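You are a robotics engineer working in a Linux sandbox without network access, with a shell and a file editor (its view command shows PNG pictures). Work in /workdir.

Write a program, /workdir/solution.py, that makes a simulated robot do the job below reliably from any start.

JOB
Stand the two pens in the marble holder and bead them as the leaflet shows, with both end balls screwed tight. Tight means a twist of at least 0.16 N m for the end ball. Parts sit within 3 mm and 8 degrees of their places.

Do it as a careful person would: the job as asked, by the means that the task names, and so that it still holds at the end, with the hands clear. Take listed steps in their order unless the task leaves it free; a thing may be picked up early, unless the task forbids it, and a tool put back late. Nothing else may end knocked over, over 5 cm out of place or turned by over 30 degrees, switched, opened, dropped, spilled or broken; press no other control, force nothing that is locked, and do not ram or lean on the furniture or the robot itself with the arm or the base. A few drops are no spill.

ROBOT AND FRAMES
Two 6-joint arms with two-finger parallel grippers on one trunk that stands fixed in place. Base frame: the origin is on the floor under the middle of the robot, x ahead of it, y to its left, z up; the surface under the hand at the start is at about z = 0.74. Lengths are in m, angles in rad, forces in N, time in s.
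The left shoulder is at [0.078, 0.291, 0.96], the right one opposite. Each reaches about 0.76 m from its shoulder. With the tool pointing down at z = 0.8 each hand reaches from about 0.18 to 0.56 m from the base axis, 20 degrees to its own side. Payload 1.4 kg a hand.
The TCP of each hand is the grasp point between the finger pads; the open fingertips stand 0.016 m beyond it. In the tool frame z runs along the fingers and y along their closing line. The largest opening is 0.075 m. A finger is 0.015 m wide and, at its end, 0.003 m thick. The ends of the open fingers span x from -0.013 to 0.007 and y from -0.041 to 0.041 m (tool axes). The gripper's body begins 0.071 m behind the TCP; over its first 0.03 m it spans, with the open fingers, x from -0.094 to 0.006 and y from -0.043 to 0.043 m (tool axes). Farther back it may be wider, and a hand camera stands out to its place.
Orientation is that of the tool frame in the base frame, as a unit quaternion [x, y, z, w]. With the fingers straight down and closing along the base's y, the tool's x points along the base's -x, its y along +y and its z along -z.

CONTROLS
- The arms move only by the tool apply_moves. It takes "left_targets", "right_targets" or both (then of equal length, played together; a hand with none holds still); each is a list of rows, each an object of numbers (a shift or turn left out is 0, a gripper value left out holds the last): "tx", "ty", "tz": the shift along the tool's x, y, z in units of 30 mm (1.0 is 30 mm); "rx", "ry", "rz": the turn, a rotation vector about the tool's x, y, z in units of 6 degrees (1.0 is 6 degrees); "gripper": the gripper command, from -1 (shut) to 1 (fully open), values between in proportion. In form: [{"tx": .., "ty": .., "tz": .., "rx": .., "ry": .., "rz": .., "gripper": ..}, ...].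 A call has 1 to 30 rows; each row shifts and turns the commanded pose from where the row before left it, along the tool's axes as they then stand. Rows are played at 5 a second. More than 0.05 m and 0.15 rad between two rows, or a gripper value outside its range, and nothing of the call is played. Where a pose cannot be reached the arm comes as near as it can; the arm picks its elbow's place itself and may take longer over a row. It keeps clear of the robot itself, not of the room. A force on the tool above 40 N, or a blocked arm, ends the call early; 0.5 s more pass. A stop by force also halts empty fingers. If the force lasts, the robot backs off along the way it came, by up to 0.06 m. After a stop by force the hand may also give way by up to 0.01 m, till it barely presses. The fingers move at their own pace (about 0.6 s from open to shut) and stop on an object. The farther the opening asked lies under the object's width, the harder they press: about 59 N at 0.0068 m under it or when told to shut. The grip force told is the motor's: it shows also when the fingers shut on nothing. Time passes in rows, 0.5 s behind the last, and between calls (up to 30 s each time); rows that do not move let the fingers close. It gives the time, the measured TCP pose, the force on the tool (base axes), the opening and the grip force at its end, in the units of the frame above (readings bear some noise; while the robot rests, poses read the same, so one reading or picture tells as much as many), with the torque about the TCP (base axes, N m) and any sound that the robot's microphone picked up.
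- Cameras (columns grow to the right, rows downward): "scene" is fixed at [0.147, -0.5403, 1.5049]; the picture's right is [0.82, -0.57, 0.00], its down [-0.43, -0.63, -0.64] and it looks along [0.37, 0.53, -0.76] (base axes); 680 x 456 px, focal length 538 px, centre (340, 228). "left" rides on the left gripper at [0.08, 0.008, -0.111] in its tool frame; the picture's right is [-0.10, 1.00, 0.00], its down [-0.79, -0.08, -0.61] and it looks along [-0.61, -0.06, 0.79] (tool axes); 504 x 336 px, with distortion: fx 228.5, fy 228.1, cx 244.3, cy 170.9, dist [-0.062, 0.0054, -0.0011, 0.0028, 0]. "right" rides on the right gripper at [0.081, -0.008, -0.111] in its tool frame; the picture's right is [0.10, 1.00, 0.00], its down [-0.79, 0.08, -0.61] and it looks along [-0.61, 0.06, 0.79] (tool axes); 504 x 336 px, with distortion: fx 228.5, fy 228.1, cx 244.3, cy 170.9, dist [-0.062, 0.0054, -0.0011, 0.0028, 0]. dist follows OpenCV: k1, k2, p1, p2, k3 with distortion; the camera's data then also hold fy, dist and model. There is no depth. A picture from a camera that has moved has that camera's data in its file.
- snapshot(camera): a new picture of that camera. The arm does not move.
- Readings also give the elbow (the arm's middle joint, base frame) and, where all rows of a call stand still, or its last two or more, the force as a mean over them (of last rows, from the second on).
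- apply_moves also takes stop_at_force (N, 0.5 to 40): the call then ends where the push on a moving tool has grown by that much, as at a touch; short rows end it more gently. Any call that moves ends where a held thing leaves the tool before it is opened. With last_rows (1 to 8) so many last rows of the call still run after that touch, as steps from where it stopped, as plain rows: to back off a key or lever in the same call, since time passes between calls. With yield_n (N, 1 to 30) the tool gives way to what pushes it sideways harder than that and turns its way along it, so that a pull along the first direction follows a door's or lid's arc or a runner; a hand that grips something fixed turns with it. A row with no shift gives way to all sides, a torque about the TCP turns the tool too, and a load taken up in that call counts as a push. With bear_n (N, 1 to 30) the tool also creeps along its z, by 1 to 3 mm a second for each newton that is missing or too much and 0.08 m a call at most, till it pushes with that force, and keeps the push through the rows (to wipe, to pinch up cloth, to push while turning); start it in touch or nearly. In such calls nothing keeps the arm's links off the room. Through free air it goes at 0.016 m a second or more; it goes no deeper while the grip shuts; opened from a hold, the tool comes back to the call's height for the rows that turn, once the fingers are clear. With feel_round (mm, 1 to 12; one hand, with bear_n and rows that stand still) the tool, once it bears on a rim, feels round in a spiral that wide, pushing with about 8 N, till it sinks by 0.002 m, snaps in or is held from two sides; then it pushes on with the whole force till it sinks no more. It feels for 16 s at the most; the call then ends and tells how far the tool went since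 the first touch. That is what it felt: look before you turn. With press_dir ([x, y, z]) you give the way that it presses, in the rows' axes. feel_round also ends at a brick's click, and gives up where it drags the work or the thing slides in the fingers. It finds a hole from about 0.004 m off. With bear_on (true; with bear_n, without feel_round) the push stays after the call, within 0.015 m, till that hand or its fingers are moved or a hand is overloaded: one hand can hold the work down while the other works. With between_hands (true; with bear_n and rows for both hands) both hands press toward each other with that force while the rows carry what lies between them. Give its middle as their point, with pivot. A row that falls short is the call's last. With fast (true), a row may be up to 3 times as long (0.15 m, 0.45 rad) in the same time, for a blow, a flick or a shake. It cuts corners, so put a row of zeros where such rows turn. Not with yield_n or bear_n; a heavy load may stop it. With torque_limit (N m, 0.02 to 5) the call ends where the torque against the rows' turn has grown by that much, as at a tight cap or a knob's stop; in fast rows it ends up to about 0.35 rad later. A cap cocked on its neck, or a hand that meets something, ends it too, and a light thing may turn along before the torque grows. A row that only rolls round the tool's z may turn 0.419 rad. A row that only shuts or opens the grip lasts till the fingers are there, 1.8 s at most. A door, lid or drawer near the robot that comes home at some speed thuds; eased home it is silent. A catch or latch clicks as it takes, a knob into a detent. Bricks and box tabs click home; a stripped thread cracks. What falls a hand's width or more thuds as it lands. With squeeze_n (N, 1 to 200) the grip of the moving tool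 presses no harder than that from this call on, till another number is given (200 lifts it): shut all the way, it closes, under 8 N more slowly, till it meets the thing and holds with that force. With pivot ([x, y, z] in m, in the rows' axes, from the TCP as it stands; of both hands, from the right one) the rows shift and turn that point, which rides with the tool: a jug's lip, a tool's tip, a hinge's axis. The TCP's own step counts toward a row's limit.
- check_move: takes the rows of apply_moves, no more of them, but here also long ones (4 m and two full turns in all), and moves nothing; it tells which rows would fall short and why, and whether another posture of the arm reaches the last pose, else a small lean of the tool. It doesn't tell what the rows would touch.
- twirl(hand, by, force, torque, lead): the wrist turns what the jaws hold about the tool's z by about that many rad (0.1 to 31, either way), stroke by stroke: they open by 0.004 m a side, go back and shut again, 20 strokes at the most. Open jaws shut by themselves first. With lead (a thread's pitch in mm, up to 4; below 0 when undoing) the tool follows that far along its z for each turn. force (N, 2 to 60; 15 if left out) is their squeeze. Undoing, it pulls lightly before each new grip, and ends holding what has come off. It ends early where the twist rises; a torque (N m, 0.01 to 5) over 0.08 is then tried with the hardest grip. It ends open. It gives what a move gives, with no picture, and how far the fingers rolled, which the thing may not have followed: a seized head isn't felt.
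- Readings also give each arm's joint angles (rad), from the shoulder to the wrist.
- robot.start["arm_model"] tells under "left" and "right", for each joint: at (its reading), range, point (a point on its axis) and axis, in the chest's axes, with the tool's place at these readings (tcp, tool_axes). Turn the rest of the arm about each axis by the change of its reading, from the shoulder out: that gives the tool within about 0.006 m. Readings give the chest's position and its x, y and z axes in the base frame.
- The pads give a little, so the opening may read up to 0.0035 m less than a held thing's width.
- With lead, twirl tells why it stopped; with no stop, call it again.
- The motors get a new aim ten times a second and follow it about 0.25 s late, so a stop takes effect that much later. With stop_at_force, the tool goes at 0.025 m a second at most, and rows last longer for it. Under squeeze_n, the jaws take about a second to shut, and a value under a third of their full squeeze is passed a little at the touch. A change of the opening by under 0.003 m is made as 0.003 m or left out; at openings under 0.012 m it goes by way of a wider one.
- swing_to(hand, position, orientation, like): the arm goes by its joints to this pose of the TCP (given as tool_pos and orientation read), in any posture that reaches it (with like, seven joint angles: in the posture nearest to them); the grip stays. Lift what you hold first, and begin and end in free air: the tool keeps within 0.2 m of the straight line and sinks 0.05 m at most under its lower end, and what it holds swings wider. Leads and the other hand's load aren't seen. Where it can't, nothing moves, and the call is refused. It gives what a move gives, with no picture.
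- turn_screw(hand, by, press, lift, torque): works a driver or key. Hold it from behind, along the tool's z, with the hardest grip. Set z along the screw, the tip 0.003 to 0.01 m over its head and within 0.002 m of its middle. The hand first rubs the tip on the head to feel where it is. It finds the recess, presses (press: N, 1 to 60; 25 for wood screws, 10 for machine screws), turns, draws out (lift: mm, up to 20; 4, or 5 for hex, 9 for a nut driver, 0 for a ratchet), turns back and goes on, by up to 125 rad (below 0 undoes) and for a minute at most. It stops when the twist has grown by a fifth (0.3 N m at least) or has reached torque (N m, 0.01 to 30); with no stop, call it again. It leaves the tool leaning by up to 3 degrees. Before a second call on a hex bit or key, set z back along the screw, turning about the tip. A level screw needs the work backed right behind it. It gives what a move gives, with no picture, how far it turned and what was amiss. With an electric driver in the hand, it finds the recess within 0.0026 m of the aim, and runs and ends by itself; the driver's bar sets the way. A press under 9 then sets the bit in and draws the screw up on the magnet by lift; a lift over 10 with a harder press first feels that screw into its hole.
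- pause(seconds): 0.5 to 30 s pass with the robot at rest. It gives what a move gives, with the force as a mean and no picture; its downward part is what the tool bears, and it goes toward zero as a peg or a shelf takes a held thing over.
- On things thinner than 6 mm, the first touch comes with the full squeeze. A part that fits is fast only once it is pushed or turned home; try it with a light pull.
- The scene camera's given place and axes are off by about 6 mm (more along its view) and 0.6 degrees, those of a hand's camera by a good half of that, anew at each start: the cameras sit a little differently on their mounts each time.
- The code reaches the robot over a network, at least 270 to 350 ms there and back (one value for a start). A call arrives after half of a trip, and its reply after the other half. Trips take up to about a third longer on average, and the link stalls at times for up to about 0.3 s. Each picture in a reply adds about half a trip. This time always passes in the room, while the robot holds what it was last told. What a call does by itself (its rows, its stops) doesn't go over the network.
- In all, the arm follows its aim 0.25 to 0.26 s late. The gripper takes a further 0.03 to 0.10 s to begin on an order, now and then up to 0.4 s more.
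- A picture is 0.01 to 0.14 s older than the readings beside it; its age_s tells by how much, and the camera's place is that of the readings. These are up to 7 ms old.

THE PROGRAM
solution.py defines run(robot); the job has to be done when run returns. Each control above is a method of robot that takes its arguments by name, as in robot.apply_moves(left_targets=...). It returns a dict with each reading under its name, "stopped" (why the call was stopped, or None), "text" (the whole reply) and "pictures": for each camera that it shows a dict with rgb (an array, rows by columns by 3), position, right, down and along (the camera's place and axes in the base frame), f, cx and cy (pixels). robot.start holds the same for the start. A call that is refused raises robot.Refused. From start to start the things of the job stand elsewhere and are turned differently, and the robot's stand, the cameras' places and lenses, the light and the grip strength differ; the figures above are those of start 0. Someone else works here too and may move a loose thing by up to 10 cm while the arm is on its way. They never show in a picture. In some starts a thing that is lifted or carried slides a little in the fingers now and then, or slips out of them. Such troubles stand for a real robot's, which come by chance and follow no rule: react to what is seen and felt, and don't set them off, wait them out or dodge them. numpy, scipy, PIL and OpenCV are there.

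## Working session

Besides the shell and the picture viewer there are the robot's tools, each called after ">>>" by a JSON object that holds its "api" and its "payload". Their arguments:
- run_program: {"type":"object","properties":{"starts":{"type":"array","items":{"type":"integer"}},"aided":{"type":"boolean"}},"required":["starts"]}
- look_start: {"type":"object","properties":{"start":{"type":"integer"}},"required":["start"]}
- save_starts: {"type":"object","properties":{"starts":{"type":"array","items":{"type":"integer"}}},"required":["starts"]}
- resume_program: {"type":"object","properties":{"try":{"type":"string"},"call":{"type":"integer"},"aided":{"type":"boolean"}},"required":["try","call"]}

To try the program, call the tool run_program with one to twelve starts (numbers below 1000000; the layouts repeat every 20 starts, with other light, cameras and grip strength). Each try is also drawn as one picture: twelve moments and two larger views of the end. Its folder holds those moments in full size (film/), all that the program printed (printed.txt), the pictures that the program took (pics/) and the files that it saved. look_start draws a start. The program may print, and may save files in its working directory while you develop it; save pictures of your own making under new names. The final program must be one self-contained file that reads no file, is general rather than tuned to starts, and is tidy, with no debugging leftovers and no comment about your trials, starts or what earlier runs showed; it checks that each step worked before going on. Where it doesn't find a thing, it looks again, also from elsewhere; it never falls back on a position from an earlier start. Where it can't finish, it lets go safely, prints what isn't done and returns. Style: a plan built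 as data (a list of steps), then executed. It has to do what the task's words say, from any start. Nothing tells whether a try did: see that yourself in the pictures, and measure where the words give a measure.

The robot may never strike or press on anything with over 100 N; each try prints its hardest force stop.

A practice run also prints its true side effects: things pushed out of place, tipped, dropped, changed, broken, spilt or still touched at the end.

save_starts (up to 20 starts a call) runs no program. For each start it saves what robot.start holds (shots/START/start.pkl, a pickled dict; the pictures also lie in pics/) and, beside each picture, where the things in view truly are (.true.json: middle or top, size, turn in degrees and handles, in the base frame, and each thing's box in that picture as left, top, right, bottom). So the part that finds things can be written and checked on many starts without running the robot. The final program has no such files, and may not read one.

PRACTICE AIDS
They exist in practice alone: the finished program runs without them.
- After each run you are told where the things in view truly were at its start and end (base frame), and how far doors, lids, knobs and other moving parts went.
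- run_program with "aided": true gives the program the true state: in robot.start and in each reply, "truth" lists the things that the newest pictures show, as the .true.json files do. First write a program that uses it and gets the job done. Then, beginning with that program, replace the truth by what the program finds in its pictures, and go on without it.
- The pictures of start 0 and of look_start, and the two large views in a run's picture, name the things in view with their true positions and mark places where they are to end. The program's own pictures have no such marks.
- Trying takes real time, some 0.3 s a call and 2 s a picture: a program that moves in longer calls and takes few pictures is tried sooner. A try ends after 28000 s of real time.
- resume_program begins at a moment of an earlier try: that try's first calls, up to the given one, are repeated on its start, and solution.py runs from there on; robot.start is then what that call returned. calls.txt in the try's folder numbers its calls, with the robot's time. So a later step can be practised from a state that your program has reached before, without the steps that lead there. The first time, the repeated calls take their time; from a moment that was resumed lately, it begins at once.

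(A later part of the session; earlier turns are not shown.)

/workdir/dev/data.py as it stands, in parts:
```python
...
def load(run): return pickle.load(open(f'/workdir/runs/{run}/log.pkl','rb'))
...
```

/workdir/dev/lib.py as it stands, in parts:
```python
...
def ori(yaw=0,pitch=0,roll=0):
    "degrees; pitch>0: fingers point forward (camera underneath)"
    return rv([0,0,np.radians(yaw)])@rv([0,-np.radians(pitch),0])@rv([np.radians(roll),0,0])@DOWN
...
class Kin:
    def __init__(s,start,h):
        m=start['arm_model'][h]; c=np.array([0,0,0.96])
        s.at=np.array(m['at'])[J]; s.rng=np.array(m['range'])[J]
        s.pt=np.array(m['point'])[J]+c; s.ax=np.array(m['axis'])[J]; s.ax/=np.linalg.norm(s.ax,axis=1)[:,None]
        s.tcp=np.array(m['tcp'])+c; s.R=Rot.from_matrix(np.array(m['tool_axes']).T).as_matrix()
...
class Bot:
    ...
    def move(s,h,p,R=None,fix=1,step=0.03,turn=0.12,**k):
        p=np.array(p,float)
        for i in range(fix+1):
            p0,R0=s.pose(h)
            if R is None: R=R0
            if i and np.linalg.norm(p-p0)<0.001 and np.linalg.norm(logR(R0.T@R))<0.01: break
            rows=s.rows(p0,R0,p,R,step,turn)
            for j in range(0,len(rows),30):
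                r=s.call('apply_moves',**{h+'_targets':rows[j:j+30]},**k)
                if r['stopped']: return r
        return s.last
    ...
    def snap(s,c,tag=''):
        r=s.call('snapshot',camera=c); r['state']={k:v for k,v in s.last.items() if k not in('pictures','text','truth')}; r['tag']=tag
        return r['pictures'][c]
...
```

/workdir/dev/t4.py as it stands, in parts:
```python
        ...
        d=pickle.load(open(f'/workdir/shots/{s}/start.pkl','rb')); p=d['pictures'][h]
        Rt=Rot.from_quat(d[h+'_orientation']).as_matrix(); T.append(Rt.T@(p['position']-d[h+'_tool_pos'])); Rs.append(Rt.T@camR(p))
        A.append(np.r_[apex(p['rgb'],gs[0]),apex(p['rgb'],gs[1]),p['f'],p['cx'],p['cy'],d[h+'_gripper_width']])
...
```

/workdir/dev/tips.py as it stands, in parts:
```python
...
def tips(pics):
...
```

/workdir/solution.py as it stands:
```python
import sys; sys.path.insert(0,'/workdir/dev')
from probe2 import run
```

```bash
mkdir -p /workdir/src && cd /workdir/src && cat > p1_core.py <<'E'
"""Stand two pens in the marble holder, bead them as the leaflet shows and screw on the end balls.

The arms' readings are several degrees off, so the program first surveys the table with both hand
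cameras and fits the arms' errors and the places of the parts to those pictures. It then works
through PLAN. Every step looks again before it acts, checks its result and is repeated if need be.
"""
import itertools
from dataclasses import dataclass, field

import cv2
import numpy as np
from scipy.optimize import linear_sum_assignment
from scipy.spatial.transform import Rotation

cv2.setNumThreads(1)


class Trouble(Exception):
    """A step could not be done, or did not have the effect that it should have."""


# ----------------------------------------------------------------------------------------------
# Geometry
# ----------------------------------------------------------------------------------------------

TABLE = 0.74
UP = np.array([0.0, 0.0, 1.0])


def norm(v):
    return np.linalg.norm(v, axis=-1)


def unit(v):
    return v / np.maximum(norm(v), 1e-12)[..., None]


def dot(a, b):
    return (a * b).sum(-1)


def level(angle):
    """The horizontal unit vector with this heading."""
    return np.stack([np.cos(angle), np.sin(angle), np.zeros_like(angle)], -1)


def heading_of(v):
    return np.arctan2(v[..., 1], v[..., 0])


def turn(vector):
    """Rotation matrices from rotation vectors."""
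    vector = np.asarray(vector, float)
    return Rotation.from_rotvec(vector.reshape(-1, 3)).as_matrix().reshape(vector.shape + (3,))


def turn_vector(matrix):
    return Rotation.from_matrix(matrix).as_rotvec()


def attitude(heading, pitch, roll=0.0):
    """Tool axes (columns), from radians. All zero is fingers down; pitch tips them ahead."""
    heading, pitch, roll = (np.asarray(a, float)[..., None]
                            for a in np.broadcast_arrays(heading, pitch, roll))
    ahead = level(heading[..., 0])
    left = np.cross(UP, ahead)
    side = np.cos(roll) * left + np.sin(roll) * UP
    down = np.sin(roll) * left - np.cos(roll) * UP
    z = np.cos(pitch) * down + np.sin(pitch) * ahead
    return np.stack([np.cross(side, z), side, z], -1)


def frame_along(z):
    """Some axes (columns) whose third one is z."""
    x = unit(np.cross(z, [1.0, 0.0, 0.0] if abs(z[2]) > 0.7 else UP))
    return np.stack([x, np.cross(z, x), z], -1)


def grid(*values):
    """All combinations of the given values, as one flat array for each argument."""
    return [a.ravel() for a in np.meshgrid(*values, indexing="ij")]


def degrees_from(first, last, step):
    return np.radians(np.arange(first, last + 1e-6, step))


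@dataclass
class Box:
    """An obstacle: a box with rounded edges, which makes it a ball or a rod if it is thin."""
    middle: np.ndarray
    half: tuple
    axes: np.ndarray = field(default_factory=lambda: np.eye(3))
    radius: float = 0.0

    def distance(self, points):
        beyond = np.abs((points - self.middle) @ self.axes) - self.half
        return norm(np.maximum(beyond, 0)) + np.minimum(beyond.max(-1), 0) - self.radius


# ----------------------------------------------------------------------------------------------
# Arms
# ----------------------------------------------------------------------------------------------

SHOULDER_OUT, UPPER_ARM, FOREARM, FOREARM_BEND, WRIST = 0.02, 0.26407, 0.25226, 0.24004, 0.074
TCP_FROM_WRIST = np.array([0.04403, 0.0, 0.16636])
JOINTS = [0, 1, 3, 4, 5, 6]
MID_POSTURE = np.array([0.5, 0.2, 1.8, 0.9, 1.57, 0.0])
FULLY_OPEN = 0.075
ROBOT_STAND = Box(np.array([-0.1, 0.0, 0.81]), (0.258, 0.6, 0.048))

# The hand as balls in the tool frame: x, z and radius for a finger; x, y, z and radius for the rest.
FINGER_BALLS = np.array([
    [0.003, 0.014, 0.002], [-0.005, 0.014, 0.002],
    [0.002, 0.005, 0.003], [-0.005, 0.005, 0.003], [-0.012, 0.005, 0.003],
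    [0.001, -0.006, 0.004], [-0.010, -0.006, 0.004], [-0.020, -0.006, 0.004],
    [0.000, -0.018, 0.005], [-0.015, -0.018, 0.005], [-0.029, -0.018, 0.005],
    [-0.003, -0.034, 0.009], [-0.022, -0.034, 0.008], [-0.042, -0.036, 0.007],
    [-0.008, -0.056, 0.014], [-0.035, -0.056, 0.013], [-0.060, -0.052, 0.011],
    [-0.084, -0.056, 0.010]])
PALM_BALLS = np.array(
    [[x, y, -0.086, 0.019] for x in (-0.011, -0.044, -0.077) for y in (-0.026, 0.0, 0.026)]
    + [[-0.044, 0, -0.125, 0.036], [-0.044, 0, -0.166, 0.042],
       [0.022, 0, -0.112, 0.010], [0.052, 0, -0.116, 0.012], [0.083, 0, -0.122, 0.017]])
LINK_RADIUS = 0.047

# What the readings leave out, as slices of an arm's error vector, and how large each part may be.
OFFSET, SAG, GAIN = slice(0, 6), slice(6, 12), slice(12, 18)
BASE_TURN, BASE_SHIFT, LENS_TURN, LENS_SHIFT = (slice(i, i + 3) for i in (18, 21, 24, 27))
ERROR_SPREAD = np.r_[[0.02] * 3, [0.05] * 3, [0.003] * 3, [0.015] * 3, [0.012] * 6,
                     [0.015] * 3, [0.008] * 3, [0.005] * 3, [0.003] * 3]


class Arm:
    """One arm: its kinematics, the errors of its readings and its present state.

    Joint vectors are always as read. Poses are true ones unless their name says 'read'.
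    """

    def __init__(self, name, start):
        self.name = name
        self.side = 1 if name == "right" else -1
        self.base = np.array([0.06, -0.3 * self.side, 0.96])
        self.low, self.high = np.array(start["arm_model"][name]["range"])[JOINTS].T
        self.error = np.zeros(len(ERROR_SPREAD))
        self.play = np.array([0.002, 0.003, 0.004, 0.012, 0.005, 0.004])
        self.lag = np.zeros(6)
        self.load = np.zeros((0, 4))
        self.mounts = []
        self.read(start)
        self.aim = self.q.copy()
        self.note_mount(start["pictures"][name])

    def read(self, reply):
        """Take over the readings of a reply."""
        axes = self.chain(np.array(reply[f"{self.name}_joint angles"])[JOINTS])[1]
        self.q = self.solve(np.array(reply[f"{self.name}_tool_pos"]), axes)[0]
        self.width = reply[f"{self.name}_gripper_width"]
        self.squeeze = reply[f"{self.name}_grasp_force"]
        self.force = np.array(reply[f"{self.name}_wrist_force"])
        self.torque = np.array(reply[f"{self.name}_wrist_torque"])

    def note_mount(self, picture):
        """Average where the pictures' data put the camera in the tool frame."""
        point, axes = self.chain(self.q)[:2]
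        lens = np.stack([picture[key] for key in ("right", "down", "along")], -1)
        self.mounts.append(np.r_[axes.T @ (picture["position"] - point), turn_vector(axes.T @ lens)])
        mean = np.mean(self.mounts, 0)
        self.mount_read = mean[:3], turn(mean[3:])

    def chain(self, q):
        """Forward kinematics: the TCP, the tool's axes, and each joint's point and axis."""
        q = np.asarray(q, float)
        out = level(self.side * q[..., 0])
        across = np.cross(UP, out)

        def link(angle):
            return np.sin(angle)[..., None] * out + np.cos(angle)[..., None] * UP

        tilt = q[..., 1:4].sum(-1)
        shoulder = self.base + SHOULDER_OUT * out
        elbow = shoulder + UPPER_ARM * link(q[..., 1])
        knuckle = elbow + FOREARM * link(q[..., 1] + q[..., 2] - FOREARM_BEND)
        wrist = knuckle + WRIST * link(tilt)
        swing, spin = self.side * (np.pi / 2 - q[..., 4:5]), self.side * q[..., 5:6]
        hinge = link(tilt + np.pi / 2)
        z = np.cos(swing) * link(tilt) + np.sin(swing) * across
        x = np.cos(spin) * hinge + np.sin(spin) * np.cross(z, hinge)
        axes = np.stack([x, np.cross(z, x), z], -1)
        points = np.stack([self.base + 0 * out, shoulder, elbow, knuckle, wrist, wrist], -2)
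        pivots = np.stack([self.side * UP + 0 * out, across, across, across,
                           self.side * hinge, self.side * z], -2)
        return wrist + axes @ TCP_FROM_WRIST, axes, points, pivots

    def solve(self, point, axes):
        """Inverse kinematics: the joints, and how far (rad) they stay from their limits."""
        wrist = point - axes @ TCP_FROM_WRIST - self.base
        bearing = heading_of(wrist)
        out = level(bearing)
        x, y, z = np.moveaxis(np.broadcast_to(axes, wrist.shape + (3,)), -1, 0)
        tilt = np.arctan2(dot(z, out), z[..., 2]) % (2 * np.pi)
        far = norm(wrist[..., :2]) - SHOULDER_OUT - WRIST * np.sin(tilt)
        high = wrist[..., 2] - WRIST * np.cos(tilt)
        cosine = (far**2 + high**2 - UPPER_ARM**2 - FOREARM**2) / (2 * UPPER_ARM * FOREARM)
        bend = np.arccos(np.clip(cosine, -1, 1))
        lift = np.arctan2(far, high) - np.arctan2(FOREARM * np.sin(bend),
                                                  UPPER_ARM + FOREARM * np.cos(bend))
        hinge = np.cos(tilt)[..., None] * out - np.sin(tilt)[..., None] * UP
        swing = np.arcsin(np.clip(dot(z, np.cross(UP, out)), -1, 1))
        q = np.stack([self.side * bearing, lift, bend + FOREARM_BEND,
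                      tilt - lift - bend - FOREARM_BEND, np.pi / 2 - self.side * swing,
                      self.side * np.arctan2(-dot(y, hinge), dot(x, hinge))], -1)
        slack = np.minimum(np.minimum(q - self.low, self.high - q).min(-1), bend - 0.25)
        return q, np.minimum(slack, 1.3 - np.abs(swing))

    def error_terms(self, q):
        """What the offset, the sag and the gain of each joint are multiplied by."""
        tcp, _, points, pivots = self.chain(q)
        shoulder, elbow, knuckle, wrist = (points[..., i, :] for i in (1, 2, 3, 4))
        masses = [((shoulder + elbow) / 2, 1.4, 2), ((elbow + knuckle) / 2, 1.0, 3),
                  ((knuckle + wrist) / 2, 0.45, 4), (wrist, 0.4, 5), (0.6 * wrist + 0.4 * tcp, 0.7, 6)]
        weight = sum(-9.81 * mass * (np.arange(6) < carried_by)
                     * np.cross(pivots, middle[..., None, :] - points)[..., 2]
                     for middle, mass, carried_by in masses)
        return np.stack([np.ones_like(weight), weight, q - MID_POSTURE], -2)

    def joint_error(self, q):
        return (self.error_terms(q) * self.error[:GAIN.stop].reshape(3, 6)).sum(-2)

    def true_chain(self, q):
        """Like chain, but where the arm truly is at these readings."""
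        tcp, axes, points, pivots = self.chain(q + self.joint_error(q))
        skew, base = turn(self.error[BASE_TURN]), self.base + self.error[BASE_SHIFT]
        return ((tcp - self.base) @ skew.T + base, skew @ axes,
                (points - self.base) @ skew.T + base, pivots @ skew.T)

    def pose(self, q=None):
        return self.true_chain(self.q if q is None else q)[:2]

    def joints_for(self, point, axes):
        """The readings that put the tool at a true pose, and their distance from the limits."""
        skew = turn(self.error[BASE_TURN])
        true, slack = self.solve((point - self.base - self.error[BASE_SHIFT]) @ skew + self.base,
                                 skew.T @ axes)
        q = true - self.joint_error(true - self.joint_error(true))
        room = np.minimum(np.minimum(q - self.low, self.high - q).min(-1),
                          q[..., 2] - FOREARM_BEND - 0.25)
        return q, np.minimum(room, slack + 0.1)

    def mount(self):
        """The camera's true place and axes in the tool frame."""
        point, axes = self.mount_read
        return point + self.error[LENS_SHIFT], turn(self.error[LENS_TURN]) @ axes

    def camera(self, q):
        tcp, axes = self.pose(q)
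        point, lens = self.mount()
        return tcp + axes @ point, axes @ lens

    def hand_balls(self, width):
        """The hand and its load as rows of x, y, z (tool frame) and radius."""
        x, z, radius = FINGER_BALLS.T
        fingers = [np.stack([x, sign * (width / 2 + radius), z, radius], -1) for sign in (-1, 1)]
        return np.vstack(fingers + [PALM_BALLS, self.load])

    def balls(self, chain, width):
        """Middles and radii of balls that fill the hand and the forearm, hand first."""
        tcp, axes, points, _ = chain
        hand = self.hand_balls(width)
        share = np.linspace(0, 1, 5)[:, None]
        forearm = points[..., 3:4, :] * (1 - share) + points[..., 2:3, :] * share
        middles = tcp[..., None, :] + hand[:, :3] @ np.swapaxes(axes, -1, -2)
        return np.concatenate([middles, forearm], -2), np.r_[hand[:, 3], [LINK_RADIUS] * 5]

    def self_clearance(self, q, width, other, other_q=None):
        """Room (m) to the stand, to the own upper arm and to the other arm, as the robot sees it."""
        chain = self.chain(q)
        middles, radii = self.balls(chain, width)
        room = (ROBOT_STAND.distance(middles) - radii).min(-1) - 0.005
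        hand, shoulder = middles[..., :-5, :], chain[2][..., 1:2, :]
        for start, way in ((shoulder, chain[2][..., 2:3, :] - shoulder), (self.base, -0.1 * UP)):
            share = np.clip(dot(hand - start, way) / dot(way, way), 0, 1)[..., None]
            room = np.minimum(room, (norm(hand - start - share * way) - radii[:-5]).min(-1) - 0.065)
        theirs, their_radii = other.balls(other.chain(other.q if other_q is None else other_q),
                                          other.width)
        squares = dot(middles, middles)[..., None] + dot(theirs, theirs) - 2 * middles @ theirs.T
        gaps = np.sqrt(np.maximum(squares, 0)) - radii[:, None] - their_radii
        return np.minimum(room, gaps.min((-1, -2)) - 0.008)

    def clearance(self, q, width, obstacles):
        """Room (m) to the table and the obstacles, less a margin that grows away from the tips."""
        middles, radii = self.balls(self.true_chain(q), width)
        reach = norm(self.hand_balls(0)[:, :3] - [0, 0, 0.014])
        radii = radii + np.r_[np.minimum(0.04 * reach, 0.006), [0.01] * 5]
        room = (middles[..., 2] - TABLE - radii).min(-1)
        flat, size = middles.reshape(-1, 3), np.tile(radii, room.size)
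        gaps = np.full(len(flat), np.inf)
        for box in obstacles:
            extent = np.abs(box.axes) @ box.half + box.radius + 0.03
            near = np.flatnonzero(flat[:, 2] - size < box.middle[2] + extent[2])
            near = near[(np.abs(flat[near, :2] - box.middle[:2]) < extent[:2] + size[near, None]).all(-1)]
            gaps[near] = np.minimum(gaps[near], box.distance(flat[near]) - size[near])
        return np.minimum(np.minimum(room, 0.03), gaps.reshape(middles.shape[:-1]).min(-1))


# ----------------------------------------------------------------------------------------------
# Motion
# ----------------------------------------------------------------------------------------------

ROW_KEYS = ("tx", "ty", "tz", "rx", "ry", "rz")
ROW_UNITS = np.r_[[0.03] * 3, [np.radians(6)] * 3]
FAST, STEADY, SLOW, CREEP = 1.0, 0.6, 0.25, 0.05


class Motion:
    """Drives the arms, making up for the play that friction leaves in their joints."""

    def __init__(self, robot):
        self.robot = robot
        self.arms = [Arm(name, robot.start) for name in ("left", "right")]

    def other(self, arm):
        return self.arms[arm is self.arms[0]]

    def call(self, control, **arguments):
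        try:
            reply = getattr(self.robot, control)(**arguments)
        except self.robot.Refused as refusal:
            raise Trouble(f"the robot refused {control}: {refusal}") from None
        for arm in self.arms:
            arm.read(reply)
        return reply

    def rows(self, arm, path, pace):
        """Rows that lead the joints along a path, easing out at its end."""
        path = np.vstack([arm.q, path])
        fine = np.vstack([np.linspace(a, b, int(np.abs(b - a).max() / 0.02) + 2)[:-1]
                          for a, b in zip(path, path[1:])] + [path[-1]])
        tcp, axes = arm.chain(fine)[:2]
        swing = norm(turn_vector(np.swapaxes(axes[:-1], 1, 2) @ axes[1:]))
        cost = np.max([norm(np.diff(tcp, axis=0)) / 0.036, swing / 0.115,
                       np.abs(np.diff(fine, axis=0)).max(1) / 0.15], 0) / pace
        spent = np.r_[0, np.cumsum(cost + 1e-9)]
        brake = min(0.25, 0.2 * spent[-1]) if spent[-1] > 0.3 * CREEP / pace + 0.05 else 0
        count = int(np.ceil(spent[-1] - brake))
        marks = np.r_[np.linspace(0, spent[-1] - brake, count + 1)[1:], [spent[-1]] * bool(brake)]
        rows, last = [], arm.q
        for mark in marks:
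            q = np.array([np.interp(mark, spent, joint) for joint in fine.T])
            lag = np.clip(arm.lag + 6 * (q - last), -arm.play, arm.play)
            aim = arm.aim + q - last + lag - arm.lag
            (before, after), (old, new) = arm.chain([arm.aim, aim])[:2]
            step = np.r_[old.T @ (after - before), turn_vector(old.T @ new)] / ROW_UNITS
            rows.append(dict(zip(ROW_KEYS, step.tolist())))
            arm.aim, arm.lag, last = aim, lag, q
        return rows

    def follow(self, arm, path, pace=STEADY, touch=None):
        """Move along a path of joints. With touch (N), stop at that force and tell if it did."""
        rows = self.rows(arm, path, pace)
        options = {"stop_at_force": touch} if touch else {}
        for part in np.array_split(np.arange(len(rows)), (len(rows) + 29) // 30):
            reply = self.call("apply_moves", **{f"{arm.name}_targets": [rows[i] for i in part]},
                              **options)
            short = "out of reach" in reply["text"]
            if reply["stopped"] or short:
                arm.aim, arm.lag = arm.q.copy(), np.zeros(6)
                if touch and not short:
                    return True
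                raise Trouble(f"the {arm.name} arm stopped: {reply['stopped'] or 'out of reach'}")
        return False

    def line(self, arm, point, axes=None, start=None):
        """Joints along a straight line to a pose, and the least distance from the limits."""
        begin, old = arm.pose(start)
        swing = np.zeros(3) if axes is None else turn_vector(axes @ old.T)
        count = int(max(norm(point - begin) / 0.01, norm(swing) / 0.08)) + 1
        share = np.arange(1, count + 1)[:, None] / count
        path, slack = arm.joints_for(begin + share * (point - begin), turn(share * swing) @ old)
        return path, slack.min()

    def slide(self, arm, point, axes=None, pace=SLOW, touch=None):
        """Move the tool along a straight line."""
        path, slack = self.line(arm, point, axes)
        if slack < 0:
            raise Trouble(f"the {arm.name} arm cannot reach along the line")
        return self.follow(arm, path, pace, touch)

    def settle(self, arm, point, axes, tolerance=0.0005, tries=3):
        """Nudge the tool till the readings put it at a pose."""
        for _ in range(tries):
            if norm(arm.pose()[0] - point) < tolerance:
                break
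            self.slide(arm, point, axes)

    def grip(self, arm, width, squeeze=200):
        row = {"gripper": 2 * width / FULLY_OPEN - 1}
        self.call("apply_moves", **{f"{arm.name}_targets": [row]}, squeeze_n=squeeze)

    def room(self, arm, q, obstacles, width=None):
        width = arm.width if width is None else width
        return np.minimum(arm.clearance(q, width, obstacles),
                          arm.self_clearance(q, width, self.other(arm)))

    def raised(self, arm, q, height):
        """A posture about that much above the given one, drawn in if the arm needs it."""
        point, axes = arm.pose(q)
        inward = -unit((point - arm.base) * [1, 1, 0])
        options, slack = arm.joints_for(
            point + height * UP + np.array([0, 0.03, -0.03, 0.06, 0.1])[:, None] * inward, axes)
        return options[np.argmax(slack > 0.05)] if (slack > 0.05).any() else q

    def route(self, arm, goal, obstacles):
        """A path of joints to the goal that keeps clear of everything, or None."""
        ends = self.room(arm, np.array([arm.q, goal]), obstacles)
        chance = np.random.default_rng(0)
        high = [self.raised(arm, q, rise) for rise in (0.04, 0.09, 0.15) for q in (arm.q, goal)]
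        vias = itertools.chain(
            [[]], ([q] for q in high[:4]), (high[i:i + 2] for i in (0, 2, 4)),
            ([high[2 * chance.integers(3)],
              np.clip((arm.q + goal) / 2 + chance.normal([0, -0.3, 0, 0, 0, 0], 0.3),
                      arm.low + 0.3, arm.high - 0.3),
              high[2 * chance.integers(3) + 1]] for _ in range(40)))
        for via in vias:
            stops = [arm.q] + via + [goal]
            path = np.vstack([np.linspace(a, b, int(np.abs(b - a).max() / 0.025) + 2)[1:]
                              for a, b in zip(stops, stops[1:])])
            tcp = arm.chain(np.vstack([arm.q, path]))[0]
            gone = np.cumsum(norm(np.diff(tcp, axis=0)))
            wanted = np.minimum(0.015, np.minimum(ends[0] + 0.15 * gone,
                                                  ends[1] + 0.15 * (gone[-1] - gone)) - 0.002)
            if (self.room(arm, path, obstacles) >= wanted).all():
                return path
        return None

    def travel(self, arm, goal, obstacles, pace=FAST):
        path = self.route(arm, goal, obstacles)
        if path is None:
            raise Trouble(f"the {arm.name} arm has no clear way")
        self.follow(arm, path, pace)


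E
cat > ../dev/devlog.py <<'E'
import pickle,os
class Logged:
    "records every call for offline replay"
    def __init__(s,robot):
        s._r=robot; s.start=robot.start; s.Refused=robot.Refused; s._f=open('log.pk','wb'); s.n=0; s.last=robot.start; s._put(('start',{},robot.start))
    def _put(s,x): pickle.dump(x,s._f); s._f.flush()
    def __getattr__(s,name):
        def f(**k):
            s.n+=1
            try: r=getattr(s._r,name)(**k)
            except s._r.Refused as e: s._put((name,k,str(e))); raise
            s._put((name,k,r))
            if 'truth' in r: s.truth=r['truth']
            return r
        return f
def records(run):
    with open(f'/workdir/runs/{run}/log.pk','rb') as f:
        while True:
            try: yield pickle.load(f)
            except (EOFError,pickle.UnpicklingError): return
E
cat > ../dev/survey0.py <<'E'
import sys; sys.path[:0]=['/workdir/dev','/workdir/src']
from p1_core import *
from devlog import Logged
SURVEY=[(0.26,0.30,0.98,0,-12,0),(0.37,0.30,0.97,45,15,0),(0.41,0.24,0.98,-5,25,-15),(0.38,0.17,0.95,-55,10,15),(0.41,0.08,0.97,-20,32,0),
        (0.33,0.02,0.96,15,5,10),(0.27,0.02,0.95,-45,-8,-12),(0.28,0.14,0.93,-110,22,0),(0.30,0.24,0.92,-60,0,-18)]
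def run(robot):
    robot=Logged(robot); m=Motion(robot)
    def q(arm,x,y,z,h,p,r):
        q,s=arm.joints_for(np.array([x,-arm.side*y,z]),attitude(*np.radians([-arm.side*h,p,-arm.side*r])))
        assert s>0.05,(x,y,z,s); return q
    keep=[Box(np.array([.5,0,.74]),(.35,.6,.12))]
    for arm in m.arms[::-1]: m.travel(arm,q(arm,.27,.40,1.05,10,30,0),keep)
    for arm in m.arms:
        for v in SURVEY:
            g=q(arm,*v); m.travel(arm,g,keep); robot.snapshot(camera=arm.name)
        m.travel(arm,q(arm,.27,.40,1.05,10,30,0),keep)
E
cd /workdir; cat > dev/fake.py <<'E'
import sys; sys.path[:0]=['/workdir/dev','/workdir/src']
from p1_core import *
import pickle,survey0
st=pickle.load(open('/workdir/shots/0/start.pkl','rb'))
a=Arm('left',st); b=Arm('right',st); print(a.q,st['left_joint angles'],a.chain(a.q)[0],st['left_tool_pos'])
for x,y,z,h,p,r in survey0.SURVEY+[(.27,.40,1.05,10,30,0)]:
    R=attitude(*np.radians([h,p,r])); q,s=a.joints_for(np.array([x,y,z]),R); print(q.round(2),s.round(2),np.abs(a.chain(q)[1]-R).max()<1e-9)
from lib import ori
print(np.abs(ori(20,30,0)-attitude(*np.radians([20,30,0]))).max())
E
python3 dev/fake.py; echo "import sys; sys.path.insert(0,'/workdir/dev')
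from survey0 import run" > solution.py
```

```text
[0.44154823 0.11267181 1.55305805 1.47827231 1.56600109 0.43754823] [0.442, 0.112, 0.0, 1.555, 1.477, 1.566, 0.438] [0.2857 0.1718 1.0187] [0.2857, 0.1718, 1.0187]
[-0.    0.08  1.8   1.47  1.57  0.  ] 0.06 True
[0.   0.09 1.75 1.11 1.76 0.77] 0.42 True
[0.04 0.08 1.78 0.84 1.31 0.07] 0.7 True
[ 0.52  0.18  1.77  0.93  1.73 -0.48] 0.61 True
[0.59 0.21 1.69 0.7  1.7  0.21] 0.83 True
[0.78 0.69 0.98 1.58 1.73 1.04] -0.05 True
[0.83 0.61 1.19 1.47 1.36 0.01] 0.06 True
[ 0.55 -0.02  2.03  1.05  1.2  -1.35] 0.48 True
[ 0.23  0.26  1.81  1.3   1.36 -0.84] 0.23 True
[-0.51 -0.41  1.9   1.15  1.41 -0.29] 0.39 True
0.0
```

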